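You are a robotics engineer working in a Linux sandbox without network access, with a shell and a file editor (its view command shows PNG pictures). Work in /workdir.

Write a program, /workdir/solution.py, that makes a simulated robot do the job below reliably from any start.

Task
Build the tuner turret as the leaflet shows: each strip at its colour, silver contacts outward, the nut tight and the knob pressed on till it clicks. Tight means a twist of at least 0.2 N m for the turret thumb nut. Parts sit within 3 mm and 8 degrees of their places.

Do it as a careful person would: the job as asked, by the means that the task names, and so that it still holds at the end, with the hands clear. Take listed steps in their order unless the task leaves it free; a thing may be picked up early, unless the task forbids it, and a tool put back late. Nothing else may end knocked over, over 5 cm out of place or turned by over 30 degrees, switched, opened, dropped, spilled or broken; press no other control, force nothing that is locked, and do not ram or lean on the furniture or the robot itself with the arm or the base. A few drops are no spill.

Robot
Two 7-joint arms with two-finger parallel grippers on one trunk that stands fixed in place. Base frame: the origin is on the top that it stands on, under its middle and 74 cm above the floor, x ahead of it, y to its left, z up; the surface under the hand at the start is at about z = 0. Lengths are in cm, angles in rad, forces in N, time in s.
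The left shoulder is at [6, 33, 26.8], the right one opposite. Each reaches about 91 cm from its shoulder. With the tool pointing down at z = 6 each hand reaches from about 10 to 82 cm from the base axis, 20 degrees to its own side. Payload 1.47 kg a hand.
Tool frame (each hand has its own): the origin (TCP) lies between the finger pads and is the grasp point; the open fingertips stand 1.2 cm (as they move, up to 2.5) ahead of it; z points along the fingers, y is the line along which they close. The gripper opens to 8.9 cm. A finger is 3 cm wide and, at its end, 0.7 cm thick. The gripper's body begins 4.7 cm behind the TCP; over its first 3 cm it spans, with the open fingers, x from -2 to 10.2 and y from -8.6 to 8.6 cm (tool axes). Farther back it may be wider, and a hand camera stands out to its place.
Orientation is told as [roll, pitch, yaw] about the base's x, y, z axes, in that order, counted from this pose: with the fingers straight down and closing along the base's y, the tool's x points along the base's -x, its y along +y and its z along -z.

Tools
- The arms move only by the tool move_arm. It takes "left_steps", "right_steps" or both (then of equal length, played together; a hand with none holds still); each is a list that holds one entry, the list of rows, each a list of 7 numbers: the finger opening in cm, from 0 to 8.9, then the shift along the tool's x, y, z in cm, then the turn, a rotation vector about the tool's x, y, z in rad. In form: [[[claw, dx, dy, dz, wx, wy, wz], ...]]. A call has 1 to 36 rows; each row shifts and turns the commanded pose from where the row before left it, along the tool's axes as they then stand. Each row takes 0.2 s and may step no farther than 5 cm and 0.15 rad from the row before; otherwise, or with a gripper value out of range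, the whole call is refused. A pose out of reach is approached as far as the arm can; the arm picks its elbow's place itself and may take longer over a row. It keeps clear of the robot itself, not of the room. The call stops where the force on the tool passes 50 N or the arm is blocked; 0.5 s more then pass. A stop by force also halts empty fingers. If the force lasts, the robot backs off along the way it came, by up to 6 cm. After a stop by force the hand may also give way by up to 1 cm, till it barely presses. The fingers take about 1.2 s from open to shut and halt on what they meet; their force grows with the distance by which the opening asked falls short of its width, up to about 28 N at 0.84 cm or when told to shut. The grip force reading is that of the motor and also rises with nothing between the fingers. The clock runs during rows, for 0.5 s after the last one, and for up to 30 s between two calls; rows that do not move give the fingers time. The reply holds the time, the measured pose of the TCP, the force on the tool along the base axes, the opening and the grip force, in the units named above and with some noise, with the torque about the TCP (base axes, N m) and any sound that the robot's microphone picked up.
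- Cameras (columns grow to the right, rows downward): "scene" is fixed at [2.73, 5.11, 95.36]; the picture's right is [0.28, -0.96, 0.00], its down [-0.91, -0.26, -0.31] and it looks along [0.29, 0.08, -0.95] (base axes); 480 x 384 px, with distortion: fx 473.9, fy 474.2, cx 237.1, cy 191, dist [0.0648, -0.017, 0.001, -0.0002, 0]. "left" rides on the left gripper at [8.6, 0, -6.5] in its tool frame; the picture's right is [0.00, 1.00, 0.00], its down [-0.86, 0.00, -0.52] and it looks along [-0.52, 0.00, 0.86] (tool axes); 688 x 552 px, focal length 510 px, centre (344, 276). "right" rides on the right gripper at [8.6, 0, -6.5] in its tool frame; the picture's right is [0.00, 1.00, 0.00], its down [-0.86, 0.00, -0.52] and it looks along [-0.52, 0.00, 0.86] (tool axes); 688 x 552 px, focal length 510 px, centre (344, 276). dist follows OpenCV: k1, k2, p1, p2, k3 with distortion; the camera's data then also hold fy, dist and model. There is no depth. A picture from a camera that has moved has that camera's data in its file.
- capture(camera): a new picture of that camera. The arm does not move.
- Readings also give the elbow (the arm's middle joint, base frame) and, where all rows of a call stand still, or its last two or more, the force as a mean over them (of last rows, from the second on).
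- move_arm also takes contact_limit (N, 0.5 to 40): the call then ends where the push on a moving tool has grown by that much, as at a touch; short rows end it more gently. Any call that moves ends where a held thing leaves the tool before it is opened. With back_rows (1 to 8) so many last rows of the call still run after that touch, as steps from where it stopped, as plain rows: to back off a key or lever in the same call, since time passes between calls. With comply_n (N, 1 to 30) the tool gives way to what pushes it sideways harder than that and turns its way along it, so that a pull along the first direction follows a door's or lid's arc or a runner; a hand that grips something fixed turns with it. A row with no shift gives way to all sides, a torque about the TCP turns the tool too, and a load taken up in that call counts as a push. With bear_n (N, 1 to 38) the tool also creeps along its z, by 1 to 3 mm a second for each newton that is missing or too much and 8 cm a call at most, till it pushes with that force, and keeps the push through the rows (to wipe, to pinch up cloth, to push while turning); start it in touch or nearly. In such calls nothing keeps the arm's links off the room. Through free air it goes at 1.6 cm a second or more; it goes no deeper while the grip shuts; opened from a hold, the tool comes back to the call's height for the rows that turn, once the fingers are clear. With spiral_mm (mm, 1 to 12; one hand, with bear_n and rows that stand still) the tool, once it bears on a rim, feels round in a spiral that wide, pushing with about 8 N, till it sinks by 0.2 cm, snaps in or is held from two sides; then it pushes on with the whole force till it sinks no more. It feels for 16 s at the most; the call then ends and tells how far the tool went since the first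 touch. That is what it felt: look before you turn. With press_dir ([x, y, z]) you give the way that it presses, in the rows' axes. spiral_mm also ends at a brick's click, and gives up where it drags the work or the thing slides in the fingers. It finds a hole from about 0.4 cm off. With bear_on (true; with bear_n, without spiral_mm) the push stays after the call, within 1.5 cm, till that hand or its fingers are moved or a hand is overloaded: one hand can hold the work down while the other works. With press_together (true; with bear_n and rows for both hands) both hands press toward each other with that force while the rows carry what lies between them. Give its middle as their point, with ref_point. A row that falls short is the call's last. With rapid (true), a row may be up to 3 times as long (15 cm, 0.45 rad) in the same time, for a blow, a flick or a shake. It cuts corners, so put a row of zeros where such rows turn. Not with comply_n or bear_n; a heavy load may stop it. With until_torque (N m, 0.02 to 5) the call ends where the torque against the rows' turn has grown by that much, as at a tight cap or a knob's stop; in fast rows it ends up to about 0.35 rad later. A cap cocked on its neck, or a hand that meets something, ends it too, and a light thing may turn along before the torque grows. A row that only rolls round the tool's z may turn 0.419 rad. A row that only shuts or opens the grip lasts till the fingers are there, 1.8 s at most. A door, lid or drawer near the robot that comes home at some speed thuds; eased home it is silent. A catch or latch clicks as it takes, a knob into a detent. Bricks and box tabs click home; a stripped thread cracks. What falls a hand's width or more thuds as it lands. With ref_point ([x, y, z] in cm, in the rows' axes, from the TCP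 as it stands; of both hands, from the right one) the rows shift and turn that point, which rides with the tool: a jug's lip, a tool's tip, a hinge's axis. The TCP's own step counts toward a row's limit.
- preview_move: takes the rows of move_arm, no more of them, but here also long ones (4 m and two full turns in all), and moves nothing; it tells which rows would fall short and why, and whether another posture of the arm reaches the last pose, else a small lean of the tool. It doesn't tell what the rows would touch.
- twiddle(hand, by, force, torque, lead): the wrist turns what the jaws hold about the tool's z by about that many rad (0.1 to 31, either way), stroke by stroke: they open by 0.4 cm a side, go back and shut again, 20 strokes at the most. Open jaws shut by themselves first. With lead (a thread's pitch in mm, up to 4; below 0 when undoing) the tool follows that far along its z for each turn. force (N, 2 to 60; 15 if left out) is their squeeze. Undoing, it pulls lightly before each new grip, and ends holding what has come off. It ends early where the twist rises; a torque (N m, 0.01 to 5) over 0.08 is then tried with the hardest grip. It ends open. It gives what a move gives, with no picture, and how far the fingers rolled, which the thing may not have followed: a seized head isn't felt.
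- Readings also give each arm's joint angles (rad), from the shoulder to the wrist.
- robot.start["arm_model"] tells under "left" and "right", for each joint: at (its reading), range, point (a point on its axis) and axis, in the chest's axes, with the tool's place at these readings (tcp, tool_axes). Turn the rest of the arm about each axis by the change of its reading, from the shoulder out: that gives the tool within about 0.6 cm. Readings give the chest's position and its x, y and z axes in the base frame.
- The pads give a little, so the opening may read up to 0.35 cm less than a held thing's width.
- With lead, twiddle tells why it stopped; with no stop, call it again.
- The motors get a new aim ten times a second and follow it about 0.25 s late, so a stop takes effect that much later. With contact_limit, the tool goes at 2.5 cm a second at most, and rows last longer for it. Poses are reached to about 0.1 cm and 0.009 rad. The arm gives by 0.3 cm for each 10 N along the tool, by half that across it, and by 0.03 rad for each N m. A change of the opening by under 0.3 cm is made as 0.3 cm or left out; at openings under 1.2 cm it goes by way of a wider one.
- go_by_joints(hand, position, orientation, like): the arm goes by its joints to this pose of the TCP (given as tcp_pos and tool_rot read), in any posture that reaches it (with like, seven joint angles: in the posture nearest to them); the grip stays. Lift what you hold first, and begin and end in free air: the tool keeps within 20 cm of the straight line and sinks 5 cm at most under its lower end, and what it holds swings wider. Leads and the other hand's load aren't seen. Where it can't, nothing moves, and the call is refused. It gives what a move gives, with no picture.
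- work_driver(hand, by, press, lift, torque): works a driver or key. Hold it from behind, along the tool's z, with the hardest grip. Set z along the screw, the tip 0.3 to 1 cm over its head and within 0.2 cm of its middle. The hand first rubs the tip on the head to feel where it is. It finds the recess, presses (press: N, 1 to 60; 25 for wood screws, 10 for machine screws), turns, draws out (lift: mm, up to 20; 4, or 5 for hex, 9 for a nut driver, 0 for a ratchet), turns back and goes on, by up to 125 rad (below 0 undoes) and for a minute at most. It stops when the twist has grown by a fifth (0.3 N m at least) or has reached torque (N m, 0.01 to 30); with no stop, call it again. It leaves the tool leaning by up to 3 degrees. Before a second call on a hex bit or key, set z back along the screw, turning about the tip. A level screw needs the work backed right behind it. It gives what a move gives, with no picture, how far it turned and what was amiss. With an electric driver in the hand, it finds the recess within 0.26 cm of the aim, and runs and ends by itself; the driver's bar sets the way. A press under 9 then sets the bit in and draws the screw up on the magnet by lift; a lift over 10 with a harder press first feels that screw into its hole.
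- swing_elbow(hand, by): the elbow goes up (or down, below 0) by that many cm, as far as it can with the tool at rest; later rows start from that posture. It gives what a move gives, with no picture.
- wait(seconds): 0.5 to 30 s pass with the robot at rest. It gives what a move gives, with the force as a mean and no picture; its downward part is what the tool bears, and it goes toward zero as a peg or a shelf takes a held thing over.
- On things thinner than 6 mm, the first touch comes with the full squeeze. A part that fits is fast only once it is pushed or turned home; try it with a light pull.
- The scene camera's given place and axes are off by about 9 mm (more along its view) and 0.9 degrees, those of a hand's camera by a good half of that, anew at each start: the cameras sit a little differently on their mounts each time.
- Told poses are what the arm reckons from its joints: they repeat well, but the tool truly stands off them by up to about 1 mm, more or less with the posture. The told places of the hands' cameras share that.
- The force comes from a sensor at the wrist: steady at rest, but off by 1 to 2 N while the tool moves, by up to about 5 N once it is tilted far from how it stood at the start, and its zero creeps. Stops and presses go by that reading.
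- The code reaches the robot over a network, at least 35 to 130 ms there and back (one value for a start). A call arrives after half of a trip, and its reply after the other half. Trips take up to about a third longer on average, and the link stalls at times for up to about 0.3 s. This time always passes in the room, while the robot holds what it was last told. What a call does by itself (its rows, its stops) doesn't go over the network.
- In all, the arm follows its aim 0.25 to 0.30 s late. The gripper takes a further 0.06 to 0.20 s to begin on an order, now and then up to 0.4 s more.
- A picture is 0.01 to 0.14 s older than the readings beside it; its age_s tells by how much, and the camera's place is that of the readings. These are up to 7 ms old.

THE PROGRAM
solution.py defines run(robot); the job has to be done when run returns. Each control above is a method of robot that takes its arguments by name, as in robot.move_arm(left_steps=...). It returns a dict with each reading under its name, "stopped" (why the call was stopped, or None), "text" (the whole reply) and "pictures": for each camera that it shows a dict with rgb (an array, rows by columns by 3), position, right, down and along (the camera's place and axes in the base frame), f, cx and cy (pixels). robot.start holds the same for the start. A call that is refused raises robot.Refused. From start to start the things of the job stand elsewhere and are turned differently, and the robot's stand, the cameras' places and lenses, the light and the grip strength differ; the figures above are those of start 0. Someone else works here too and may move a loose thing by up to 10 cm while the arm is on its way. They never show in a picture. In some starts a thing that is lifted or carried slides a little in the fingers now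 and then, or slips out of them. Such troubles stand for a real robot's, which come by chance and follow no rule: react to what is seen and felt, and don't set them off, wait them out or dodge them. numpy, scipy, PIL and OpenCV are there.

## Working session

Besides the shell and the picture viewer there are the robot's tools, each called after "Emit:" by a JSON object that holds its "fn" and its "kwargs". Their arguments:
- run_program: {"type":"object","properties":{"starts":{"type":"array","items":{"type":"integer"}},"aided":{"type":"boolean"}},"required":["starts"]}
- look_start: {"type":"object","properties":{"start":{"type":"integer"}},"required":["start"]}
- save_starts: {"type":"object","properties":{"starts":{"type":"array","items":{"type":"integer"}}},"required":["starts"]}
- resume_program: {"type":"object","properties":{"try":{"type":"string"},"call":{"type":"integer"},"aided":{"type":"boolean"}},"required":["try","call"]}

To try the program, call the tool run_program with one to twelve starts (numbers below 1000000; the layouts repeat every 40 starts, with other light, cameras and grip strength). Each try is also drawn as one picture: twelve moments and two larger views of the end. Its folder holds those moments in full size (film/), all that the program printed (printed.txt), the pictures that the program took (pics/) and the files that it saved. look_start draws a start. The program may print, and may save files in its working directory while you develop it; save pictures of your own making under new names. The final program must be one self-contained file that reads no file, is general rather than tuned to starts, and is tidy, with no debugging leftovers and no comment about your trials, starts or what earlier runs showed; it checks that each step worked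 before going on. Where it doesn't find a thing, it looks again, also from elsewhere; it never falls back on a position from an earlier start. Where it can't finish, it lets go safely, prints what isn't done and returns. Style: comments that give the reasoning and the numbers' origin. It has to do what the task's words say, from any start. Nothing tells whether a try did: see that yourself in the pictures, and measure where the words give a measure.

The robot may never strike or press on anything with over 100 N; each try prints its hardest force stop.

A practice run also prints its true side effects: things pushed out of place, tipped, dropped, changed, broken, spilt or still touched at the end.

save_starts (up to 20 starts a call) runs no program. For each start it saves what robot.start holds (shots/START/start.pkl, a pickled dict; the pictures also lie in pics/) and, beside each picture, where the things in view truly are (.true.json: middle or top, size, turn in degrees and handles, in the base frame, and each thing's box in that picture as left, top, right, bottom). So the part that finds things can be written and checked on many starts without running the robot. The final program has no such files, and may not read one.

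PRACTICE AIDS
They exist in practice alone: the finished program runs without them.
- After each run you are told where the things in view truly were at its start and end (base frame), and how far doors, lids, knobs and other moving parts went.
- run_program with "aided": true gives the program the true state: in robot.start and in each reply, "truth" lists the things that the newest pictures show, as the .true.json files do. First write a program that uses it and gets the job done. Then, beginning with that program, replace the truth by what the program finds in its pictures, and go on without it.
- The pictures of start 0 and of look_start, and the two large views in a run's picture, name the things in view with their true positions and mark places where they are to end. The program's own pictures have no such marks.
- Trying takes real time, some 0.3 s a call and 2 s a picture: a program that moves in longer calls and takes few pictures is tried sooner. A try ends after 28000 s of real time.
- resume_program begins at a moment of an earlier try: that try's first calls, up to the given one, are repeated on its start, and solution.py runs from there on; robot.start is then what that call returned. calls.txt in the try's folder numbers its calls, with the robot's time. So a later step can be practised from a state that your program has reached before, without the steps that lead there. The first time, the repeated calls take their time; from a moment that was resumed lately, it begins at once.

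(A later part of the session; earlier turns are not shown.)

```bash
cd /workdir && cat src/d_view.py src/e_find.py
```

```text
# ---------------------------------------------------------------------------------------------
# Pictures from the hand cameras.
# ---------------------------------------------------------------------------------------------

CAMERA_PLACE = np.array([8.6, 0.0, -6.5])
CAMERA_TILT = np.arcsin(0.517)              # the camera looks this far in from the tool's z
CAMERA_AXES = turn(1, -CAMERA_TILT) @ turn(2, PI / 2)


BENCH = np.array([85.0, 100.0, 84.0])       # the bench's green, to which all pictures are balanced


class Camera:
    """What has been learnt about one hand camera."""

    def __init__(self):
        self.mount = np.zeros(6)    # how far it sits off its told mounting: shift (tool axes), turn (its own)
        self.gain = np.ones(3)      # takes out its brightness and colour cast

    def balance(self, image):
        red, green, blue = image[::4, ::4].reshape(-1, 3).T + 3
        greenish = (np.abs(np.log(green * green / (red * blue)) - 0.36) < 0.12) & (green > np.maximum(red, 30))
        if greenish.mean() > 0.08:
            self.gain = BENCH / np.median(image[::4, ::4].reshape(-1, 3)[greenish], 0)
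        return (image * self.gain).astype(np.float32)


class View:
    """One picture and the tool pose it was taken from. A better calibration improves it later on."""

    def __init__(self, picture, tool_place, lens, opening):
        self.image = lens.balance(cv2.GaussianBlur(picture["rgb"].astype(np.float32), (0, 0), 0.7))
        self.size = np.array(self.image.shape[1::-1])
        self.focal, self.centre = picture["f"], np.array([picture["cx"], picture["cy"]]) - 0.5
        told = Rotation.from_matrix(np.array([picture["right"], picture["down"], picture["along"]]).T)
        self.tool_place, self.tool_axes = np.array(tool_place, float), told.as_matrix() @ CAMERA_AXES.T
        self.lens, self.opening = lens, opening

    @cached_property
    def tint(self):
        """log(green / red) and log(green / blue) of each pixel, which shadows leave as they are."""
        logs = np.log(cv2.GaussianBlur(self.image, (0, 0), 0.6) + 3)
        return logs[..., 1:2] - logs[..., ::2]

    @cached_property
    def bench(self):
        """1 where the bare bench shows, else 0."""
        off = self.tint - np.log(BENCH[1] / BENCH[::2]) + 0.006
        return ((np.abs(off.sum(-1)) < 0.13) & (np.abs(off[..., 0] - off[..., 1]) < 0.13)
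                & (self.image[..., 1] > 28) & (self.image[..., 1] < 190)).astype(np.float32)

    @cached_property
    def fingers(self):
        """1 where the hand's own fingers fill the picture."""
        mask = np.zeros(self.image.shape[:2], np.uint8)
        w, tip = self.opening / 2, reach_of_tips(self.opening)
        # Half the width, outer side, rear and front of the pad, of its backing and of the knuckle.
        for half, outer, rear, front in ((1.55, 0.8, -5.6, 0.1), (0.9, 1.55, -6.0, -0.8), (1.6, 2.6, -7.0, -4.3)):
            for side in (1, -1):
                box = np.array([(x, side * (w + y), tip + z) for x in (-half, half)
                                for y in (-0.03, outer) for z in (rear, front)])
                corners = self.pixels(self.tool_place + box @ self.tool_axes.T)
                cv2.fillConvexPoly(mask, cv2.convexHull(np.round(corners).astype(np.int32)), 1)
        # Before the calibration the fingers may show 30 pixels off.
        return cv2.dilate(mask, np.ones((5, 5) if self.lens.mount.any() else (61, 61), np.uint8))

    def camera(self):
        return (self.tool_place + self.tool_axes @ (CAMERA_PLACE + self.lens.mount[:3]),
                self.tool_axes @ CAMERA_AXES @ rotation(self.lens.mount[3:]))

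    def pixels(self, points):
        place, axes = self.camera()
        local = (points - place) @ axes
        return self.centre + self.focal * local[..., :2] / np.maximum(local[..., 2:], 0.1)

    def points(self, pixels, z):
        """Where the rays through these pixels meet the level z."""
        place, axes = self.camera()
        flat = (np.asarray(pixels, float) - self.centre) / self.focal
        rays = np.concatenate([flat, np.ones(flat.shape[:-1] + (1,))], -1) @ axes.T
        return place + rays * (z - place[2]) / np.minimum(rays[..., 2:], -1e-3)

    def sample(self, pixels, image=None):
        image = self.image if image is None else image
        flat = np.asarray(pixels, np.float32).reshape(-1, 2)
        padded = np.resize(flat, (len(flat) // 1000 + 1, 1000, 2))      # remap wants short sides
        values = cv2.remap(image, padded, None, cv2.INTER_LINEAR, borderMode=cv2.BORDER_REPLICATE)
        return values.reshape((-1,) + image.shape[2:])[:len(flat)].reshape(pixels.shape[:-1] + image.shape[2:])

    def shows(self, pixels):
        """Which of these pixels lie in the picture and beside the fingers."""
        return ((pixels > 3) & (pixels < self.size - 4)).all(-1) & (self.sample(pixels, self.fingers) == 0)

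    def edges(self, pixels, normals, reach):
        """How far along each normal the likeliest edge lies, how strong it is and whether there is one."""
        steps = np.arange(-reach - 1, reach + 1.01, 0.5)
        across = pixels[:, None] + normals[:, None] * steps[:, None]
        sideways = normals[:, None, ::-1] * [-1, 1]
        profile = sum(self.sample(across + k * sideways) for k in (-1, 0, 1)) / 3
        slope, steps = norm(profile[:, 2:] - profile[:, :-2]), steps[1:-1]
        best = (slope * np.exp(-0.5 * (steps / reach) ** 2))[:, 1:-1].argmax(1) + 1
        before, peak, after = (slope[np.arange(len(best)), best + k] for k in (-1, 0, 1))
        offset = steps[best] + 0.25 * (before - after) / np.minimum(before - 2 * peak + after, -1e-6)
        return offset, peak, (peak >= before) & (peak >= after) & (peak > 4)


def edge_pixels(view, points, tangents):
    pixels = view.pixels(points)
    along = view.pixels(points + 0.01 * tangents) - pixels
    return pixels, along[..., ::-1] * [1, -1] / (norm(along)[..., None] + 1e-12)


def fit(views, model, guess, reaches=(6, 4, 2.5, 2), doubt=None):
    """Adjusts a model's numbers till its edges lie on those in the pictures.

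    model(numbers, view) gives edge points, their tangents and which of them nothing hides; `doubt`
    is how far each number may be from its guess. Returns the numbers and the share of the edge
    points in sight that were met to within a pixel."""
    guess = numbers = np.array(guess, float)
    for reach in reaches:
        marks, in_sight = [], 0
        for view in views:
            points, tangents, free = model(numbers, view)
            pixels, normals = edge_pixels(view, points, tangents)
            offset, _, found = view.edges(pixels, normals, reach)
            free = free & view.shows(pixels)
            in_sight += free.sum()
            use = free & found
            marks.append((use, normals[use], (pixels + normals * offset[:, None])[use]))
        if sum(use.sum() for use, _, _ in marks) < 12:
            return numbers, 0.0

        def misses(trial):
            return np.concatenate([((view.pixels(model(trial, view)[0][use]) - marked) * normals).sum(1)
                                   for view, (use, normals, marked) in zip(views, marks)])

        def residuals(trial):
            miss, scale = misses(trial), max(0.4, reach / 5)
            soft = np.sign(miss) * scale * np.sqrt(np.log1p((miss / scale) ** 2))   # stray edges count little
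            return soft if doubt is None else np.r_[soft, (trial - guess) / doubt]

        numbers = least_squares(residuals, numbers, x_scale="jac", max_nfev=8).x
    return numbers, (np.abs(misses(numbers)) < 1.0).sum() / in_sight


def sweep(view, points, tangents, shifts):
    """For each shift of these edge points, how well they lie on edges in the picture (0 to 1)."""
    pixels, normals = edge_pixels(view, points + shifts[:, None], tangents)
    slope = norm(view.sample(pixels + normals) - view.sample(pixels - normals))
    shown = view.shows(pixels)
    return (shown * slope / (slope + 15)).sum(1) / np.maximum(shown.sum(1), 0.4 * len(points))


def grid(reach, step):
    """Shifts along the bench that fill a square."""
    ticks = np.arange(-round(reach / step), round(reach / step) + 1) * step
    return np.stack(np.broadcast_arrays(ticks[:, None], ticks[None], 0.0), -1)


def circle(radius, z, count, x=0.0):
    angles = np.arange(count) * 2 * PI / count
    out = np.c_[np.cos(angles), np.sin(angles), np.zeros(count)]
    return radius * out + [x, 0, z], np.cross(UP, out)


def line(start, end, count):
    start, end = np.array(start, float), np.array(end, float)
    share = (np.arange(count) + 1.0)[:, None] / (count + 1)
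    return start + share * (end - start), np.tile((end - start) / norm(end - start), (count, 1))


def rectangle(x, y, z, half_x, half_y, count):
    corners = [(x + a * half_x, y + b * half_y, z) for a, b in ((-1, -1), (1, -1), (1, 1), (-1, 1))]
    return joined(*(line(corners[k - 1], corners[k], count) for k in range(4)))


def joined(*outlines):
    return tuple(np.vstack(arrays) for arrays in zip(*outlines))


def placed(outline, place, R):
    return outline[0] @ R.T + place, outline[1] @ R.T


def hidden(points, eye, centre, cylinders):
    """Which points upright cylinders (radius, low, high) about `centre` hide from the eye."""
    ray = eye - points
    nearest = ((centre[:2] - points[..., :2]) * ray[..., :2]).sum(-1) / (norm(ray[..., :2]) ** 2 + 1e-9)
    result = np.zeros(points.shape[:-1], bool)
    for radius, low, high in cylinders:
        enter, leave = (np.clip((centre[2] + z - points[..., 2]) / ray[..., 2], 0, 1) for z in (low, high))
        closest = points[..., :2] + np.clip(nearest, enter, leave)[..., None] * ray[..., :2]
        result |= (leave > enter + 1e-4) & (norm(closest - centre[:2]) < radius)
    return result


def look_pose(target, distance, yaw, slant=0.0, spin=0.0):
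    """The tool pose in which the camera looks at `target`, `slant` off the vertical toward `yaw`.

    `spin` turns the hand about the line of sight."""
    R = tool_axes(yaw, CAMERA_TILT - slant) @ rotation(spin * CAMERA_AXES[:, 2])
    return target - R @ (distance * CAMERA_AXES[:, 2] + CAMERA_PLACE), R


def find_wall(view):
    """The y at which the green bench meets the brown wall on its left, or None."""
    red, green = view.image[..., 0], view.image[..., 1]
    bench = cv2.erode((green > 1.06 * red).astype(np.uint8), np.ones((5, 5), np.uint8)) > 0
    wood = cv2.blur((red > 1.2 * green).astype(np.float32), (15, 1)) > 0.9
    rows, columns = np.nonzero(bench[:, :-16] & ~bench[:, 1:-15] & wood[:, 16:])
    y = view.points(np.c_[columns + 2.5, rows], 0.0)[:, 1]
    y = y[(y > SHOULDER["left"][1] + 8) & (y < 120)]
    if len(y) < 60:
        return None
    support = (np.abs(y[:, None] - y[None]) < 1.0).sum(1)
    return float(np.median(y[np.abs(y - y[support.argmax()]) < 1.0])) if support.max() >= 60 else None
# ---------------------------------------------------------------------------------------------
# The things of the job and how they are found. Sizes were measured in close pictures.
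# ---------------------------------------------------------------------------------------------

# Channels 2 to 13, as they follow each other clockwise round the drum.
COLOURS = {"red": (190, 45, 45), "orange": (225, 120, 35), "yellow": (225, 195, 45), "green": (45, 140, 65),
           "blue": (40, 85, 190), "purple": (115, 55, 165), "grey": (135, 140, 145), "white": (230, 230, 225),
           "brown": (105, 65, 40), "black": (30, 30, 32), "pink": (230, 130, 175), "teal": (35, 160, 160)}
STRIPS = list(COLOURS)
SLOT_ANGLES = -np.arange(12) * PI / 6       # from the red slot, whose direction is the drum's yaw
DOTS, PATCHES = (2.2, 7.88), (5.6, 1.35)    # radius and height of the drum's two rings of colours
DRUM_TOP, SPINDLE_TOP = 7.85, 16.2
DRUM_BODY = [(4.55, 1.5, 7.6), (0.75, 7.9, 9.7), (0.48, 7.9, 16.3)]
_SECTOR = joined(circle(0.41, DOTS[1], 12, DOTS[0]), rectangle(PATCHES[0], 0, PATCHES[1], 0.805, 1.005, 3),
                 rectangle(3.51, 0, DRUM_TOP, 0.44, 0.64, 2))
DRUM_EDGES = joined(*(placed(_SECTOR, 0, R) for R in turn(2, SLOT_ANGLES)))

# The part of the bench that the arms can work on, as a map with squares of MAP_STEP.
MAP_STEP = 0.2
MAP = grid(64, MAP_STEP)[90:485] + [30, 18, 0]


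def hue(rgb):
    """Two numbers for a colour's hue and strength; glare, which adds white, hardly turns them."""
    rgb = np.asarray(rgb, np.float32)
    red, green, blue = rgb[..., 0], rgb[..., 1], rgb[..., 2]
    return np.stack([red - green, 0.58 * (red + green) - 1.15 * blue], -1) / (rgb.mean(-1, keepdims=True) + 40)


def ring_scores(view, area, ring, yaws):
    """How well a ring of the twelve colours fits at each yaw and each square of a map."""
    radius, z = ring
    pixels = view.pixels(area + z * UP)
    seen = cv2.blur(hue(view.sample(pixels)) * view.shows(pixels)[..., None], (3, 3))
    power = (seen ** 2).sum(-1)
    wanted = hue(list(COLOURS.values()))
    wanted = (wanted - wanted.mean(0)) / np.linalg.norm(wanted - wanted.mean(0))
    step, scores = area[1, 0, 0] - area[0, 0, 0], []
    for yaw in yaws:
        match, total = 0, 0.1
        for colour, angle in zip(wanted, yaw + SLOT_ANGLES):
            shift = tuple(-np.round(radius * heading(angle)[:2] / step).astype(int))
            match, total = match + np.roll(seen @ colour, shift, (0, 1)), total + np.roll(power, shift, (0, 1))
        scores.append(np.maximum(match / np.sqrt(total), 0))
    return np.array(scores, np.float32)


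def find_drum(views):
    """The drum's rough place and yaw, or None. Both rings have to agree: the leaflet shows one, too."""
    yaws, total = np.arange(36) * PI / 18, 0
    for view in views:
        dots, patches = (np.array([cv2.dilate(s, np.ones((7, 7))) for s in ring_scores(view, MAP, ring, yaws)])
                         for ring in (DOTS, PATCHES))
        total = total + (dots * patches) ** 2
    total = np.array([cv2.blur(s, (7, 7)) for s in total])
    k, i, j = np.unravel_index(total.argmax(), total.shape)
    log("drum score", total.max())
    return np.r_[MAP[i, j, :2], yaws[k]] if total.max() > 0.12 else None


def drum_model(drum, view, cover=()):
    centre = at_height(drum, 0)
    points, tangents = placed(DRUM_EDGES, centre, turn(2, drum[2]))
    return points, tangents, ~hidden(points, view.camera()[0], centre, DRUM_BODY + list(cover))


def calibrate(views, drum):
    """Finds how a hand's camera sits, and the drum's exact pose, from views all round the drum."""
    lens, doubt = views[0].lens, np.array([2, 2, 0.2, 0.5, 0.5, 0.5, 0.01, 0.01, 0.01])
    area, sightings = grid(9, 0.1) + at_height(drum, 0), []
    for view in views:
        for ring in (DOTS, PATCHES):
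            scores = cv2.GaussianBlur(ring_scores(view, area, ring, [drum[2]])[0], (0, 0), 2)[65:-65, 65:-65]
            if scores.max() > 0.55:
                peak = scores > scores.max() - 0.05
                sightings.append((view, ring[1], view.pixels(area[65:-65, 65:-65][peak].mean(0) + ring[1] * UP)))
< truncated lines 293-320 >
...)
    return place if support > 0.25 else drum[:2]


def bench_map(views):
    """Which squares of the map some view shows as bare bench, and which as paper."""
    bare = paper = False
    for view in views:
        pixels = view.pixels(MAP)
        shown, colour = view.shows(pixels), view.sample(pixels)
        bare = bare | (shown & (view.sample(pixels, view.bench) > 0.5))
        paper = paper | (shown & (colour.min(-1) > 75) & (norm(hue(colour)) < 0.2))
    bare = cv2.medianBlur(bare.astype(np.uint8), 3) > 0
    return bare, paper & ~bare


def map_values(image, points):
    index = np.round((points[..., :2] - MAP[0, 0, :2]) / MAP_STEP).astype(int)
    return image[np.clip(index[..., 0], 0, image.shape[0] - 1), np.clip(index[..., 1], 0, image.shape[1] - 1)]


LEAFLET_TOP = 30.0          # they are 26.5 cm tall


def find_leaflets(bare, paper):
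    """The leaflets that stand at the back of the bench, as solids, from their bottom edges."""
    paper, found = paper.copy(), []
    depth, along = np.arange(33, 62, 0.4), np.arange(-70, 70, 0.5)
    for _ in range(2):
        best = 0, None, None
        for yaw in np.arange(-0.6, 0.61, 0.02):
            R = turn(2, yaw)
            edge = np.stack(np.broadcast_arrays(depth[:, None], along[None], 0.0), -1) @ R.T + [0, 10, 0]
            hits = (map_values(bare, edge - 0.5 * R[:, 0]) & map_values(paper, edge + 0.5 * R[:, 0])
                    & ~map_values(bare, edge + 7 * R[:, 0]) & (edge[..., 0] > 32))
            k = hits.sum(1).argmax()
            if hits[k].sum() > best[0]:
                best = hits[k].sum(), yaw, edge[k], hits[k]
        if best[0] < (24 if not found else 8):
            break
        _, yaw, edge, hits = best
        # It may go on wherever the bench behind that line wasn't seen to be bare.
        piece = np.cumsum(map_values(bare, edge + 1.5 * heading(yaw)))
        ends = edge[piece == np.bincount(piece[hits]).argmax()][[0, -1]]
        solid = Solid(ends.mean(0) + 15 * heading(yaw), LEAFLET_TOP, half=(15, norm(ends[1] - ends[0]) / 2 + 1), yaw=yaw,
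                      lean=0.42, gap=1.0)
        if solid.half[1] >= 12:
            found.append(solid)
        paper &= solid.distance(MAP) > 2
    return found


# The strips stand in a block, 3 by 4. In their own frame x points to the contacts and z up.
BLOCK_TOP, BLOCK_HALF, HEAD_TOP = 3.0, (7.0, 7.8), 7.3
SOCKETS = np.array([(x, y, 0.0) for x in (-5, 0, 5) for y in (-6, -2, 2, 6)])


def find_block(views, wall, filled=slice(None), facing=None):
    """The block's place and yaw, or None: it is the one wooden thing on the bench. Its outline is the same
    either way round, so the yaw is the one nearest to `facing` if that is known."""
    best = None
    for view in views:
        pixels = view.pixels(MAP + BLOCK_TOP * UP)
        tint, light = view.sample(pixels, view.tint), view.sample(pixels)[..., 1]
        wood = view.shows(pixels) & (tint[..., 0] < -0.14) & (tint[..., 1] > 0.12) & (light > 30) & (MAP[..., 1] < wall - 2)
        wood = cv2.morphologyEx(wood.astype(np.uint8), cv2.MORPH_OPEN, np.ones((3, 3)))
        wood = cv2.morphologyEx(wood, cv2.MORPH_CLOSE, np.ones((7, 7)))
        for contour in cv2.findContours(wood, cv2.RETR_EXTERNAL, cv2.CHAIN_APPROX_SIMPLE)[0]:
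            (j, i), sides, angle = cv2.minAreaRect(contour)
            short, long = np.sort(sides) * MAP_STEP
            full = cv2.contourArea(contour) * MAP_STEP ** 2 / (short * long + 1e-6)
            misfit = abs(short - 2 * BLOCK_HALF[0]) + abs(long - 2 * BLOCK_HALF[1])
            if full > 0.8 and misfit < 4 and (best is None or misfit < best[0]):
                best = misfit, view, MAP[0, 0] + np.array([i, j, 0]) * MAP_STEP, -np.radians(angle)
    if best is None:
        return None
    _, view, centre, yaw = best
    if facing is None:
        return align_block(view, np.r_[centre[:2], yaw], (0, PI / 2))
    return align_block(view, np.r_[centre[:2], facing + wrap(yaw - facing, PI / 2)], filled=filled)


def block_edges(filled):
    heads = [rectangle(x, y, HEAD_TOP, 0.57, 0.57, 3) for x, y, _ in SOCKETS[filled]]
    return joined(rectangle(0, 0, BLOCK_TOP, *BLOCK_HALF, 14), *heads)


def align_block(view, block, turns=(0,), filled=slice(None)):
    """The pose near `block` at which the block's rim and the strips' heads best meet the picture's edges."""
    edges, best = block_edges(filled), (0, block)
    for reach, step, yaws in ((1.5, 0.15, np.add.outer(turns, np.arange(-3, 4) * 0.02).ravel()),
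                              (0.16, 0.04, np.arange(-3, 4) * 0.005)):
        start, shifts, best = best[1], grid(reach, step).reshape(-1, 3), (0, best[1])
        for yaw in yaws:
            scores = sweep(view, *placed(edges, at_height(start, 0), turn(2, start[2] + yaw)), shifts)
            if scores.max() > best[0]:
                best = scores.max(), start + shifts[scores.argmax()] + [0, 0, yaw]
    log("block score", best[0])
    return best[1]


def head_colours(view, block):
    """The colours of the twelve heads' tops, read round the printed numbers, in even light."""
    R, centre = turn(2, block[2]), at_height(block, 0)
    rim = (SOCKETS[:, None] + rectangle(0, 0, HEAD_TOP, 0.45, 0.45, 7)[0]) @ R.T + centre
    wood = (SOCKETS[:, None] + rectangle(0, 0, BLOCK_TOP, 1.6, 1.5, 7)[0]) @ R.T + centre
    light = np.median(view.sample(view.pixels(wood))[..., 1], 1)
    return np.median(view.sample(view.pixels(rim)), 1) * 100 / np.sqrt(light * np.median(light))[:, None]


def copper(view, block):
    """How much redder than their heads the strips' shafts are on the side that this view shows."""
    R, centre = turn(2, block[2]), at_height(block, 0)
    side = np.sign((view.camera()[0] - centre) @ R[:, 0])
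    shafts, heads = ((SOCKETS[:, None] + line((side * x, 0, low), (side * x, 0, high), 12)[0]) @ R.T + centre
                     for x, low, high in ((0.2, 3.2, 4.4), (0.6, 6.3, 7.1)))
    red = [hue(view.sample(view.pixels(points)).mean(1)).sum(-1) for points in (shafts, heads)]
    return side, np.maximum(red[0] - red[1], 0).mean()


def read_block(views, block):
    """From views of its front or back: the block's yaw toward the contacts, and the socket of each colour."""
    # The back of a strip shows its copper coil, with a redness of about 0.5; the front has about 0.1.
    if sum(side * (redness - 0.3) for side, redness in (copper(view, block) for view in views)) > 0:
        block = block + [0, 0, PI]
    wanted, costs = np.array(list(COLOURS.values()), float), 0
    for view in views:
        seen = head_colours(view, block)
        lightness = np.log(wanted.mean(1) + 30)[:, None] - np.log(seen.mean(1) + 30)
        costs = costs + norm(hue(wanted)[:, None] - hue(seen)) ** 2 + 0.5 * (lightness - lightness.mean()) ** 2
    log("block", block, [np.round(copper(view, block), 2) for view in views], linear_sum_assignment(costs)[1])
    return block, linear_sum_assignment(costs)[1]


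class Thing:
    """Something to be fitted. Its place is the middle of its underside."""

    def __init__(self, name, height, radius, width, tips, seat):
        self.name, self.height, self.radius = name, height, radius
        self.width = width      # across it where the fingers take it
        self.tips = tips        # height of the fingertips over its underside
        self.seat = seat        # height of its underside in the finished turret
        self.place, self.yaw = None, 0.0
        self.misses = []        # where it was looked for in vain


class Strip(Thing):
    def __init__(self, slot):
        super().__init__(STRIPS[slot] + " strip", 6.8, 0.6, 1.2, 5.75, 2.8)
        self.slot = slot


class Part(Thing):
    """A round part: upright cylinders (radius, low, high), and the circles (radius, z) seen from above."""

    def __init__(self, name, body, bore, circles, width, tips, seat):
        super().__init__(name, body[-1][2], body[0][0], width, tips, seat)
        self.body, self.bore, self.circles = body, bore, circles
        self.view = None        # the picture in which it was found


PLATE = Part("retaining plate", [(3.0, 0, 0.2), (1.1, 0.2, 1.4)], 0.43, [(3.0, 0.2), (1.1, 1.4), (0.48, 1.4)], 2.15, 0.45, 9.7)
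STAR = Part("detent star", [(2.0, 0, 0.25), (1.0, 0.25, 1.2)], 0.43, [(1.0, 1.2), (0.47, 1.2)], 1.85, 0.45, 11.0)
COLLAR = Part("nylon collar", [(0.8, 0, 1.0)], 0.43, [(0.8, 1.0), (0.44, 1.0)], 1.55, 0.25, 12.2)
NUT = Part("thumb nut", [(1.28, 0.3, 1.3)], 0.4, [(1.27, 1.3), (0.44, 1.3)], 2.6, 0.5, 13.2)
KNOB = Part("knob", [(1.9, 0, 0.2), (1.42, 0.2, 2.0)], 0.0, [(1.9, 0.1), (1.12, 2.0)], 2.9, 0.7, 14.8)
PARTS = [PLATE, STAR, COLLAR, NUT, KNOB]


def toothiness(view, place):
    """How strongly the outline round this place on the bench has the star's twelve teeth."""
    points = np.array([circle(radius, 0.15, 144)[0] for radius in (1.92, 2.0, 2.08)]) + place
    return abs(np.fft.rfft(view.sample(view.pixels(points), view.bench).mean(0))[12]) / 72


def match_part(view, part, place):
    """Slides the part's outline over the bench near `place`: the best score (up to 1) and where."""
    step, centre = 0.07, at_height(place, 0)
    near, eye = grid(part.radius + 1.2, step) + centre, view.camera()[0]
    slack = 0.22 if part is STAR else 0.06 + norm(eye - centre) / view.focal / 2
    inner, outer, around = (hidden(near, eye, centre, [(r + more, low, high) for r, low, high in part.body])
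                            for more in (-slack, slack, slack + 0.45))
    inner &= ~hidden(near, eye, centre, [(part.bore + 0.1, 0, part.height)]) if part.radius > 1 and part.bore else True
    rim = inner & ~hidden(near, eye, centre, [(r - slack - 0.3, low, high) for r, low, high in part.body])
    pixels = view.pixels(grid(part.radius + 1.9, step) + centre)
    bench = np.where(view.shows(pixels), view.sample(pixels, view.bench), 0.5).astype(np.float32)
    in_rim, in_core, beside = (cv2.matchTemplate(bench, np.float32(mask / max(mask.sum(), 1)), cv2.TM_CCORR)
                               for mask in (rim, inner, around & ~outer))
    scores = beside - in_rim - 2 * in_core * (part is not COLLAR)
    peak = np.argwhere(scores > scores.max() - 0.015).mean(0)
    place = centre[:2] + (peak - (np.array(scores.shape) - 1) / 2) * step
    score, toothed = scores.max(), toothiness(view, at_height(place, 0))
    if part is STAR:
        score -= 2 * max(0, 0.3 - toothed)
    if part is KNOB:
        score -= 2 * max(0, toothed - 0.12)
    return score, place


def spot_part(view, part):
    """All that looks like this part in a view, as (score, place)."""
    pixels = view.pixels(MAP + 0.5 * UP)
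    bench = np.where(view.shows(pixels), view.sample(pixels, view.bench), 0.5).astype(np.float32)
    radius = norm(grid(part.radius + 1.2, MAP_STEP))
    inside = (radius > part.bore) & (radius < part.radius)
    around = (radius > part.radius + 0.4) & (radius < part.radius + 1.2)
    scores = cv2.filter2D(bench, -1, around / around.sum() - inside / inside.sum())
    peaks = (scores > 0.42) & (scores == cv2.dilate(scores, np.ones((11, 11))))
    return [match_part(view, part, place) for place in MAP[peaks]]


def clutter(view, part, yaw):
    """The share of the ground under the fingers that isn't bare when they take a part at this yaw."""
    ground = grid(2.4, 0.3).reshape(-1, 3)
    ground = ground[np.abs(ground[:, 0]) < 1.9]
    ground[:, 1] += np.sign(ground[:, 1]) * part.width / 2
    ground = ground @ turn(2, yaw).T + part.place
    pixels = view.pixels(ground)
    itself = hidden(ground, view.camera()[0], part.place, [(r + 0.5, low, high) for r, low, high in part.body])
    return np.mean(view.shows(pixels) & ~itself & (view.sample(pixels, view.bench) < 0.5))


def part_model(part, place, R, view):
    """The part's circles with its underside at `place` and its axes at R."""
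    points, tangents = joined(*(circle(radius, z, 40) for radius, z in part.circles))
    free = ~hidden(points + 0.12 * UP, (view.camera()[0] - place) @ R, np.zeros(3), part.body)
    return (*placed((points, tangents), place, R), free)


def star_edges():
    out, along = circle(1.0, 0.0, 144)
    wave = np.arange(144)[:, None] * PI / 6
    radius, slope = 2.055 + 0.165 * np.cos(wave), -12 * 0.165 * np.sin(wave)
    return radius * out + 0.25 * UP, (radius * along + slope * out) / np.hypot(radius, slope)


def fit_star(view, near):
    """The star's x and y and the yaw of one tooth, and how well they are borne out. Only its edges
    count, for it shines brighter or darker than what is under it as the light falls."""
    edges, shifts, yaws = star_edges(), grid(0.2, 0.05).reshape(-1, 3), np.arange(20) * PI / 120
    scores = np.array([sweep(view, *placed(edges, near, turn(2, yaw)), shifts) for yaw in yaws])
    k, j = np.unravel_index(scores.argmax(), scores.shape)
    return fit([view], lambda pose, _: (*placed(edges, at_height(pose, near[2]), turn(2, pose[2])), True),
               np.r_[(near + shifts[j])[:2], yaws[k]], (3, 2))


def fit_part(view, part, near):
    """Fits an upright part's edges at the height of `near`: its x and y, and how well they are borne out."""
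    if part is STAR:
        pose, support = fit_star(view, near)
        return pose[:2], support
    return fit([view], lambda xy, v: part_model(part, at_height(xy, near[2]), np.eye(3), v), near[:2], (4, 2.5, 2))


def find_part(view, part, near):
    """A close look at a part on the bench: its place, or None if it isn't within 0.7 cm of `near`."""
    score, place = match_part(view, part, near)
    exact, support = fit_part(view, part, at_height(place, 0))
    log("part", part.name, exact, round(score, 2), round(support, 2))
    return at_height(exact if support > 0.3 else place, 0) if score > 0.55 else None


HEAD_EDGES = rectangle(0, 0, 6.65, 0.57, 0.57, 8)       # the top of a strip's head, where its chamfer ends


def find_head(view, near, yaw):
    """The place of an upright strip within 0.4 cm of `near`, or None."""
    # The lower edge of the head's side is part of the outline, or else the top's edges may be taken to lie there.
    x = 0.6 * np.sign((view.camera()[0] - near) @ heading(yaw))
    edges, shifts = joined(HEAD_EDGES, line((x, -0.6, 5.35), (x, 0.6, 5.35), 8)), grid(0.4, 0.05).reshape(-1, 3)
    scores = sweep(view, *placed(edges, near, turn(2, yaw)), shifts) - norm(shifts) ** 2
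    pose, support = fit([view], lambda p, _: (*placed(edges, at_height(p, near[2]), turn(2, p[2])), True),
                        np.r_[(near + shifts[scores.argmax()])[:2], yaw], (2.5, 2), np.array([1, 1, 0.02]))
    log("head", pose - np.r_[near[:2], yaw], round(scores.max(), 2), round(support, 2))
    return pose[:2] if scores.max() > 0.35 else None


def head_lift(view, seat, yaw):
    """How far above its seat a strip stands in its slot."""
    shifts = (np.arange(-0.3, 2.5, 0.05)[:, None, None, None] * UP + grid(0.05, 0.05)).reshape(-1, 3)
    return shifts[sweep(view, *placed(HEAD_EDGES, seat, turn(2, yaw)), shifts).argmax(), 2]
```

```bash
cd /workdir && sed -n 68,112p src/e_find.py; cat src/e_more.py src/f_rig.py
```

```text
    """Finds how a hand's camera sits, and the drum's exact pose, from views all round the drum."""
    lens, doubt = views[0].lens, np.array([2, 2, 0.2, 0.5, 0.5, 0.5, 0.01, 0.01, 0.01])
    area, sightings = grid(9, 0.1) + at_height(drum, 0), []
    for view in views:
        for ring in (DOTS, PATCHES):
            scores = cv2.GaussianBlur(ring_scores(view, area, ring, [drum[2]])[0], (0, 0), 2)[65:-65, 65:-65]
            if scores.max() > 0.55:
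                peak = scores > scores.max() - 0.05
                sightings.append((view, ring[1], view.pixels(area[65:-65, 65:-65][peak].mean(0) + ring[1] * UP)))

    def centre_misses(numbers):
        lens.mount = numbers[3:]
        misses = [(view.pixels(at_height(numbers, z)) - pixel) / 2 for view, z, pixel in sightings]
        return np.concatenate(misses + [(numbers - np.r_[drum, np.zeros(6)]) / doubt])

    def model(numbers, view):
        lens.mount = numbers[3:]
        return drum_model(numbers, view)

    numbers = least_squares(centre_misses, np.r_[drum, np.zeros(6)], loss="soft_l1").x
    log("coarse calibration", len(sightings), numbers)
    # The centres say little of the yaw; the edges do, once it is within about two degrees.
    numbers[2] = max(drum[2] + np.arange(-8, 9) * 0.02, key=lambda yaw: sum(
        sweep(view, *model(np.r_[numbers[:2], yaw, numbers[3:]], view)[:2], np.zeros((1, 3)))[0] for view in views))
    numbers, support = fit(views, model, numbers, (8, 6, 4, 2.5, 2), doubt)
    lens.mount = numbers[3:]
    log("calibration", numbers.round(3).tolist(), support)
    return numbers[:3], support


def sight_drum(view, drum):
    """The drum's x and y as this one view shows them; they differ from `drum` by the arm's own error."""
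    points, tangents, free = drum_model(drum, view)
    shifts = grid(0.25, 0.05).reshape(-1, 3)
    guess = drum[:2] + shifts[sweep(view, points[free], tangents[free], shifts).argmax(), :2]
    place, support = fit([view], lambda xy, v: drum_model(np.r_[xy, drum[2]], v), guess, (2.5, 2))
    log("drum seen", (place - drum[:2]).round(3), round(support, 2))
    return place if support > 0.25 else drum[:2]


def bench_map(views):
    """Which squares of the map some view shows as bare bench, and which as paper."""
    bare = paper = False
    for view in views:
        pixels = view.pixels(MAP)
# ---------------------------------------------------------------------------------------------
# A strip that has slipped out of the fingers may lie or lean anywhere, or have fallen into a hole.
# ---------------------------------------------------------------------------------------------

# Its shape about its middle, as boxes (low corner, high corner): head, neck, board, foot and coil.
STRIP_BOXES = np.array([[(-0.6, -0.6, 2.0), (0.6, 0.6, 3.4)], [(-0.1, -0.6, 1.4), (0.6, 0.6, 2.0)],
                        [(0.3, -0.6, -2.6), (0.6, 0.6, 1.4)], [(-0.1, -0.57, -3.38), (0.55, 0.57, -2.6)],
                        [(-0.05, -0.21, -2.6), (0.3, 0.21, 1.4)]])
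SHAFT = 0.25                # the shaft's middle lies this far ahead of the head's
STRIP_CLOUD = np.random.default_rng(0).uniform(-1, 1, (500, 3)) * [1.15, 1.15, 3.9]
# The tilt and the height of the middle with which it rests on a flat. With its contacts up, its foot droops.
RESTS = [((0.0, 3.4), (1.5, 0.41) if side == 2 else (PI / 2, 0.6)) for side in range(4)]

# What it may lie on: the bench, the block's top and its side, and the drum's base.
GROUNDS = np.array([(100, 118, 99), (165, 128, 86), (70, 57, 34), (185, 177, 155)])
LAMPS = np.array([1.05, 1.0, 0.93])
SHADE, GLARE = np.array(list(product(np.geomspace(0.3, 1.2, 7), (0, 10, 22, 36, 54, 78)))).T[..., None]

# `pose` is x, y and z of the middle, then yaw and tilt; `side` counts quarter turns about the strip's length.
Sighting = namedtuple("Sighting", "score pose side hole")
Hole = namedtuple("Hole", "place yaw rim")


def box_edges(low, high):
    corners = [np.where(corner, high, low) for corner in product((0, 1), repeat=3)]
    return joined(*(line(a, b, int(norm(b - a) / 0.4)) for a, b in product(corners, corners) if (a != b).sum() == 1 == (a < b).sum()))


STRIP_EDGES = joined(*(box_edges(*box) for box in STRIP_BOXES[:4]),
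                     *(line((0.1, y, -2.6), (0.1, y, 1.4), 12) for y in (-0.22, 0.22)),
                     *(placed(circle(0.12, 0, 4), [0.66, 0, z], turn(1, PI / 2)) for z in np.linspace(-2.25, 0.65, 6)))


def strip_axes(poses, side):
    return turn(2, poses[..., 3]) @ turn(1, poses[..., 4]) @ turn(2, side * PI / 2)


def likeness(view, name):
    """For each pixel, the chance that it shows this colour, in some shade and glare, and no other."""
    def traits(rgb):
        return np.concatenate([hue(rgb) / 0.05, np.log(rgb.mean(-1, keepdims=True) + 20) / 0.15], -1).astype(np.float32)

    def misfit(rgb, gloss):
        looks = traits(SHADE * rgb + gloss * GLARE * LAMPS)
        rarity = ((np.log(SHADE / 0.8) / 0.6) ** 2 + (GLARE / 50) ** 2)[:, 0].astype(np.float32)
        return (norm(looks) ** 2 + rarity - 2 * seen @ looks.T).min(-1) + norm(seen) ** 2

    seen = traits(view.image)
    strips = {other: misfit(rgb * LAMPS, 1.0) for other, rgb in COLOURS.items()}
    own = strips.pop(name)
    rivals = np.min([misfit(ground, 0.4) for ground in GROUNDS] + [rival + 3 for rival in strips.values()], 0)
    chance = expit((np.minimum(rivals, 14) - own) / 2) * (view.fingers == 0)
    chance[[0, -1]] = chance[:, [0, -1]] = 0
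    return chance.astype(np.float32)


def clearance(points, solids):
    return np.min([points[..., 2]] + [solid.distance(points) for solid in solids], 0)


def strip_hints(views, chances, near, reach, solids):
    """The middles and directions of the likeliest sticks that start at a head-sized patch of the colour."""
    def narrow(blur, spread):
        maps = []
        for view, chance in zip(views, chances):
            cm = view.focal / norm(view.camera()[0] - near)
            grown, wide = (np.ones((2 * int(radius * cm) + 1,) * 2, np.uint8) for radius in (spread, 0.9 + blur + spread))
            chance = cv2.dilate(cv2.GaussianBlur(chance, (0, 0), blur * cm), grown)
            maps.append(np.sqrt(cv2.morphologyEx(chance, cv2.MORPH_TOPHAT, wide)))
        return maps

    def agreed(points, maps):
        values = np.array([view.sample(view.pixels(points), image) for view, image in zip(views, maps)])
        return 0.6 * values.mean(0) + 0.4 * values.min(0)

    cells = grid(reach, 0.3)[:, :, None] + at_height(near, 0) + np.arange(0.3, 9.6, 0.3)[:, None] * UP
    patches = agreed(cells, narrow(0.3, 0.0))
    peaks = (patches == maximum_filter(patches, 3)) & (patches > 0.1)
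    heads = cells[peaks][np.argsort(-patches[peaks])]
    heads = (heads[clearance(heads, solids) > 0.2][:80, None] + np.outer([-0.4, 0, 0.4], UP)).reshape(-1, 3)
    if not len(heads):
        return
    ways = np.array([np.sin(tilt) * heading(yaw) + np.cos(tilt) * UP for tilt in np.arange(12) * PI / 18
                     for yaw in np.linspace(0, 2 * PI, int(60 * np.sin(tilt)) + 1, endpoint=False)])
    sticks = heads[:, None, None] - ways[:, None] * np.linspace(0, 5.6, 10)[:, None]
    scores = (agreed(sticks, narrow(0.1, 0.15)) * (clearance(sticks, solids) > 0.15)).mean(-1)
    middles = heads[:, None] - 2.7 * ways
    for _ in range(8):
        i, j = np.unravel_index(scores.argmax(), scores.shape)
        yield middles[i, j], ways[j]
        scores[norm(middles - middles[i, j]) < 1.2] = 0


def strip_scores(views, chances, poses, side, edge_weight, rim=-np.inf):
    """How well the strip's colour (up to 1) and its edges (up to their weight) fit at nearly equal poses.
    Only what stands above the height `rim` counts."""
    def entries(points, shrink):
        """How far behind each point the line of sight enters each box."""
        ends = (STRIP_BOXES + [[shrink], [-shrink]] - points[:, None, None]) / (sight + 1e-9)
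        enter, leave = ends.min(2).max(-1), ends.max(2).min(-1)
        return np.where(enter < leave, enter, np.inf)

    mean, turned, total = poses.mean(0), strip_axes(poses, side).swapaxes(1, 2), 0
    R, (points, tangents) = strip_axes(mean, side), STRIP_EDGES
    cloud = STRIP_CLOUD[mean[2] + STRIP_CLOUD @ R[2] > rim]
    for view, chance in zip(views, chances):
        sight = (mean[:3] - view.camera()[0]) @ R
        enter = entries(cloud, 0.0)
        coloured = np.isfinite(enter.min(1)) & (enter.argmin(1) < 4)
        weights = (coloured - coloured.mean()) / (coloured.var() + 1e-3) / len(cloud)
        total = total + view.sample(view.pixels(cloud @ turned + poses[:, None, :3]), chance) @ weights
        if edge_weight:
            free = (entries(points, 0.04).min(1) > 0) & (mean[2] + points @ R[2] > rim)
            pixels, normals = edge_pixels(view, points[free] @ turned + poses[:, None, :3], tangents[free] @ turned)
            slope = norm(view.sample(pixels + normals) - view.sample(pixels - normals))
            total = total + edge_weight * (view.shows(pixels) * slope / (slope + 15)).mean(1)
    return total / len(views)


def settle(poses, side, solids):
    """Makes the poses that nearly rest on a flat do so, and tells which they are."""
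    level = np.max([solid.top * (solid.distance(poses[:, :3] * [1, 1, 0]) < 0) for solid in solids if solid.top <= BLOCK_TOP], 0)
    resting = np.zeros(len(poses), bool)
    for tilt, height in RESTS[side]:
        close = (np.abs(poses[:, 4] - tilt) < 0.12) & (np.abs(poses[:, 2] - level - height) < 0.35)
        poses[close, 2], poses[close, 4] = level[close] + height, tilt
        resting |= close
    return resting


def find_strip(views, strip, near, reach, solids, holes):
    """The best Sighting within `reach` of `near`, or in one of the holes. Below 1.3 it is none."""
    chances, rng = [likeness(view, STRIPS[strip.slot]) for view in views], np.random.default_rng(0)

    def rate(poses, side, hole, edge_weight):
        if hole:                            # upright, it shows little of its colour: print, and the wood's glow
            return strip_scores(views, chances, poses, side, edge_weight, hole.rim + 0.3) + 0.1
        bonus = 0.1 * settle(poses, side, solids)
        core = np.array([(0, 0, 2.7), (SHAFT, 0, 0), (SHAFT, 0, -2.4)]) @ strip_axes(poses, side).swapaxes(1, 2)
        sunk = np.clip(0.25 - clearance(core + poses[:, None, :3], solids), 0, 0.25).sum(1)
        return strip_scores(views, chances, poses, side, edge_weight) + bonus - sunk

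    def improved(sighting, spread, edge_weight):
        _, pose, side, hole = sighting
        freedom = [0.3, 0.3, 0, 0, 0] if hole else [1, 1, 1.5, 0.3 / max(abs(np.sin(pose[4])), 0.15), 0.4]
        poses = pose + spread * rng.normal(size=(120, 5)) * freedom
        best = poses[np.argsort(-rate(poses, side, hole, edge_weight))[:6]].mean(0, keepdims=True)
        return Sighting(rate(best, side, hole, edge_weight)[0], best[0], side, hole)

    tries = [Sighting(0, np.r_[middle, np.arctan2(way[1], way[0]), np.arccos(way[2])], side, None)
             for middle, along in strip_hints(views, chances, near, reach, solids) for way in (along, -along) for side in range(4)]
    tries += [Sighting(0, np.r_[hole.place + 3.4 * UP, hole.yaw, 0], 0, hole) for hole in holes]
    # The colour draws a pose in from afar, and the edges make it exact.
    for spread, edge_weight, kept in ((0.35, 0, 32), (0.25, 0, 20), (0.18, 0.5, 12), (0.14, 1, 8), (0.1, 1.5, 6),
                                      (0.07, 2, 4), (0.05, 2, 4), (0.03, 2, 4)):
        tries = sorted((improved(sighting, spread, edge_weight) for sighting in tries), key=lambda s: -s.score)[:kept]
    log("strip", [(round(float(s.score), 2), s.side, s.pose.round(2).tolist(), bool(s.hole)) for s in tries[:3]])
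    return tries[0]


# Where the fingers can take it (head, middle, foot, or end to end): the point, the axis they close on, the width there.
STRIP_GRIPS = [((0, 0, 2.7), 1, 1.2), ((0, 0, 2.7), 0, 1.2), ((0.2, 0, -0.4), 1, 1.2), ((0.3, 0, -0.4), 0, 0.7),
               ((0.2, 0, -2.9), 1, 1.15), ((0.25, 0, -2.9), 0, 0.7), ((0.2, 0, 0), 2, 6.8)]
LEANS = np.radians([0, 7, -7, 15, -15, 30, -30, 45, -45])
# How far that point may lie off the pads' middle line and behind their tips, and the share of a head that the pads then miss.
BITES = np.array(list(product(np.linspace(-1.5, 1.5, 11), [0], (0.8, 0.55, 0.42, 0.33, 0.24, 0.15))))
BITE_LACKS = 1 - np.minimum((2.2 - np.abs(BITES[:, 0])) / 1.6, 1) * (BITES[:, 2] + 0.6) / 1.4 + 0.02 * np.abs(BITES[:, 0])


def finger_points(opening):
    """Points all over both fingers' pads and their backing, in the tool's frame."""
    one = np.array(list(product(np.linspace(-1.5, 1.5, 5), (0, 0.7), range(5))) + list(product((-0.9, 0, 0.9), (1.4,), range(1, 5))))
    one = one * [1, 1, -1] + [0, opening / 2, reach_of_tips(opening)]
    return np.vstack([one, one * [1, -1, 1]])


def strip_grips(middle, R, solids):
    """Yields the tool poses in which the fingers get round a strip, each with its row of STRIP_GRIPS, what
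    its bite lacks, and by how much the pads are out of true with the strip."""
    solids = [solid for solid in solids if solid.distance(middle) < 12]
    for grip, sign, lean, skew in product(range(len(STRIP_GRIPS)), (1, -1), LEANS, (0, 0.35, -0.35)):
        point, axis, width = STRIP_GRIPS[grip]
        y = sign * R[:, axis]
        if abs(y[2]) > 0.6 or (skew and axis == 2):
            continue
        z = (y * y[2] - UP) / np.sqrt(1 - y[2] ** 2)
        axes = rotation(skew * R[:, 2]) @ np.c_[np.cross(y, z), y, z] @ turn(1, lean)
        fingers = np.vstack([finger_points(width), finger_points(width + 1.0)]) @ axes.T
        places = middle + R @ point + (BITES - [0, 0, reach_of_tips(width)]) @ axes.T
        lacks = np.where(clearance(places[:, None] + fingers, solids).min(1) > 0.12, BITE_LACKS, np.inf)
        if np.isfinite(lacks.min()):
            yield (places[lacks.argmin()], axes), grip, lacks.min(), abs(skew)
# ---------------------------------------------------------------------------------------------
# The robot, with its commanded poses and what is known of the room.
# ---------------------------------------------------------------------------------------------

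# An idle arm stands tall with its hand high in front; the left one leans away from the wall.
PARKING = {"left": np.array([-1.57, 0.25, 1.4, 0.7, 0.0, 1.3, 0.0]),
           "right": np.array([-0.1, -0.4, 0.0, 1.3, 0.0, 1.8, 0.0])}
LEG = np.array([0.45] * 6 + [1.0])      # over longer legs the robot may pick another posture than the one asked for
STILL = [0.0] * 6
AWKWARD = 4.0               # the cost of a tight posture or of turning the wrist over; plain moves cost 1 to 3

# A posture in which an arm may arrive at a pose; `choice` tells the caller which of its wishes that is.
Stop = namedtuple("Stop", "cost hand posture pose choice")


class Trouble(Exception):
    """A step didn't work out."""


class Setback(Trouble):
    """A step failed in a way that a new look and a new try may mend."""


class Slip(Setback):
    """A held thing is gone; `place` is where its underside was due by then."""

    def __init__(self, thing, place):
        super().__init__(f"the {thing.name} slipped out of the fingers")
        self.place = place


def toil(start, goal):
    """The cost of going from one posture to others. Turning the wrist over swings the hand wide."""
    return norm((goal - start) * JOINT_WEIGHT) + AWKWARD * (goal[..., 5] * start[5] < 0)


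class Rig:
    def __init__(self, robot):
        self.robot, self.now = robot, robot.start
        self.aim = {hand: self.pose(hand) for hand in HANDS}
        self.claw = {hand: min(8.9, self.opening(hand)) for hand in HANDS}
        self.holds = {}                     # what each hand carries
        self.lens = {hand: Camera() for hand in HANDS}
        self.parked = set()
        self.shunned = []                   # stops from which the hand didn't get down to a thing
        self.busy = "left"                  # the hand that travelled last
        self.way_up = UP                    # and the way by which it has to leave the work, for 1 cm up
        self.wall = None
        # Until the leaflet is found, all the room in which it may stand counts as taken.
        self.solids = {"leaflet": Solid((75, 0), LEAFLET_TOP, half=(38, 150), lean=0.4, gap=1.0)}

    def pose(self, hand):
        roll, pitch, yaw = self.now[hand + "_tool_rot"]
        return np.array(self.now[hand + "_tcp_pos"], float), tool_axes(yaw, pitch, roll)

    def joints(self, hand):
        return np.array(self.now[hand + "_joint angles"]) * SIGN[hand]

    def opening(self, hand):
        return self.now[hand + "_opening"]

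    def call(self, control, **arguments):
        """Works one of the robot's controls, and notices when a held thing is gone."""
        self.now = getattr(self.robot, control)(**arguments)
        for hand, hold in list(self.holds.items()):
            if self.opening(hand) < hold.thing.width - 0.5:
                del self.holds[hand]
                self.aim[hand] = self.pose(hand)
                raise Slip(hold.thing, hold.underside(self.pose(hand)))
        return self.now

    def view(self, hand, picture):
        return View(picture, self.pose(hand)[0], self.lens[hand], self.opening(hand))

    def look(self, hand):
        """A picture, taken once the arm has settled so that the pose read belongs to it."""
        self.call("wait", seconds=0.5)
        reply = self.robot.capture(camera=hand)
        keep(self, hand, reply)
        return self.view(hand, reply["pictures"][hand])

    # ----- Straight moves -----

    def rows(self, hand, rows, **options):
        """Plays rows and keeps track of the commanded pose, from which the next rows count."""
        self.parked.discard(hand)
        self.claw[hand] = rows[-1][0]
        reply = self.call("move_arm", **{hand + "_steps": [[[float(v) for v in row] for row in rows]]}, **options)
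        place, R = self.aim[hand]
        for row in rows:
            place, R = place + R @ row[1:4], R @ rotation(row[4:])
        self.aim[hand] = place, R
        if reply["stopped"] or "bear_n" in options or norm(self.pose(hand)[0] - place) > 0.5:
            self.aim[hand] = self.pose(hand)
        return reply

    def glide(self, hand, place, R=None, claw=None, step=3.0, **options):
        """Moves the tool along a straight line, in rows of `step` cm at most."""
        start, axes = self.aim[hand]
        shift = np.asarray(place, float) - start
        spin = np.zeros(3) if R is None else rotation_vector(axes.T @ R)
        count = int(np.clip(np.ceil(max(norm(shift) / step, norm(spin) / 0.12)), 1, 36))
        claw = self.claw[hand] if claw is None else claw
        return self.rows(hand, [[claw, *((axes @ rotation(spin * k / count)).T @ shift / count), *(spin / count)]
                                for k in range(count)], **options)

    def rise(self, hand):
        """Takes the hand up to where it and its load may travel."""
        place, R = self.aim[hand]
        balls = self.tool_balls(hand)
        lift = TRAVEL_FLOOR + 0.6 - (place[2] + balls[:, :3] @ R[2] - balls[:, 3]).min()
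        if lift > 2.5:
            self.glide(hand, place + 2 * self.way_up, step=1.0)     # gently while it is between other things
        if lift > 0.3:
            self.glide(hand, place + lift * self.way_up)
        self.way_up = UP

    def swivel(self, hand, angle):
        """Rolls the hand by this much, to the side with more room."""
        rolls = np.array([angle, -angle])
        spare = self.space(hand).margins(self.joints(hand) + rolls[:, None] * np.eye(7)[6], low=True).min(1)
        self.glide(hand, self.aim[hand][0], self.aim[hand][1] @ turn(2, rolls[spare.argmax()]))

    def grip(self, hand, claw):
        self.rows(hand, [[claw, *STILL]])
        return self.opening(hand)

    # ----- Ways through free air -----

    def tool_balls(self, hand):
        balls = hand_balls(min(8.9, self.opening(hand)))
        return np.vstack([balls, self.holds[hand].balls()]) if hand in self.holds else balls

    def space(self, hand, claw=None, planning=False, solids=None):
        """What this arm has to keep clear of; for `planning` the other arm counts as parked."""
        other = other_hand(hand)
        centres, radii, _ = arm_balls(other, PARKING[other] if planning else self.joints(other), self.tool_balls(other))
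        others = np.vstack([np.c_[centres[0], radii], column_balls(other)])
        return Space(hand, self.tool_balls(hand) if claw is None else hand_balls(claw), others, self.wall,
                     solids or list(self.solids.values()))

    def stops(self, hands, choices, claw=None, cost=0.0, roll=0.0, solids=None):
        """All postures that serve one of the choices; the less room they leave, the more they cost.

        Each choice is a list of tool poses: where to arrive, then where to go on to in straight lines."""
        found = []
        for hand in hands:
            space = self.space(hand, claw, True, solids)
            found += [Stop(cost + 0.4 * max(0, 3 - spare) + AWKWARD * (spare < 0.7), hand, q, poses[0], choice)
                      for choice, poses in choices.items() for q, spare in zip(*space.options(poses, roll)) if spare >= 0]
        return [stop._replace(cost=stop.cost + AWKWARD * sum(
            other.hand == stop.hand and norm(other.posture - stop.posture) < 0.9 for other in self.shunned)) for stop in found]

    def travel(self, tiers, claw=None):
        """Takes a hand to the best stop that it can get to, and returns that stop or None.

        `tiers` yields lists of stops; a later one is only worked out if nothing good came before."""
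        def effort(stop):
            share = 1.0 if stop.hand in self.holds else 0.6
            return stop.cost + share * toil(self.joints(stop.hand), stop.posture) + (other_hand(stop.hand) not in self.parked)

        stops, tries = [], 16
        for tier in chain(tiers, [None]):
            stops += tier or []
            while stops and tries:
                stop = min(stops, key=effort)
                if tier is not None and stop.cost >= AWKWARD:
                    break
                self.park(other_hand(stop.hand))
                if claw is not None and abs(claw - self.claw[stop.hand]) > 0.01:
                    self.grip(stop.hand, claw)
                log("travel", stop.hand, round(stop.cost, 1), round(effort(stop), 1), stop.posture)
                self.busy, start = stop.hand, self.joints(stop.hand)
                if self.go(stop.hand, stop.posture, stop.pose):
                    return stop
                tries -= 1
                if self.now["stopped"] or norm(self.joints(stop.hand) - start) < 0.05:
                    stops = [s for s in stops if s.hand != stop.hand or norm(s.posture - stop.posture) > 0.5]
        return None

    def park(self, hand):
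        for attempt in range(6):
            if hand in self.parked:
                return
            now = self.joints(hand)
            goal = np.r_[PARKING[hand][:6], np.clip(now[6], -2.5, 2.5) * (1 - attempt / 5)]
            if now[5] < 0 and attempt < 3:          # a wrist that is turned over may stay so
                goal[4:6] = 2.6 * np.sign(now[4]), -1.3
            if self.go(hand, goal, tool_pose(hand, goal)):
                self.parked.add(hand)
        if hand not in self.parked:
            raise Trouble(f"the {hand} arm can't get out of the way")

    def go(self, hand, goal, goal_pose):
        """Goes to a posture, in legs so short that the robot keeps to the planned way."""
        way = self.space(hand).route(self.joints(hand), goal)
        if way is None:
            log("no route")
            return False
        self.parked.discard(hand)
        legs = [q for a, b in zip(way, way[1:]) for q in np.linspace(a, b, int(np.abs((b - a) / LEG).max()) + 2)[1:]]
        return all(self.leg(hand, q, goal_pose if q is legs[-1] else tool_pose(hand, q)) for q in legs)

    def leg(self, hand, q, pose, halvings=2):
        """Tells whether the arm got to this posture. A leg that is refused is often taken in halves."""
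        try:
            reply = self.call("go_by_joints", hand=hand, position=pose[0].tolist(),
                              orientation=tool_angles(pose[1]).tolist(), like=(q * SIGN[hand]).tolist())
        except self.robot.Refused as refusal:
            log("refused", hand, self.joints(hand), q, refusal)
            half = (self.joints(hand) + q) / 2
            return (halvings > 0 and self.leg(hand, half, tool_pose(hand, half), halvings - 1)
                    and self.leg(hand, q, pose, halvings - 1))
        self.aim[hand] = self.pose(hand) if reply["stopped"] else pose
        log("leg", hand, "off", np.abs(self.joints(hand) - q).max().round(2), pose[0], self.space(hand).margins(self.joints(hand))[0].min().round(1))
        if reply["stopped"] and hand in self.holds:
            self.grip(hand, 0.0)            # shows whether the load is still there
        # With the wrist straight, joints 5 and 7 trade angles freely; so the links' places are compared.
        planned, reached = arm_balls(hand, np.array([q, self.joints(hand)]), hand_balls(0))[0]
        return not reply["stopped"] and norm(reached - planned).max() < 5
```

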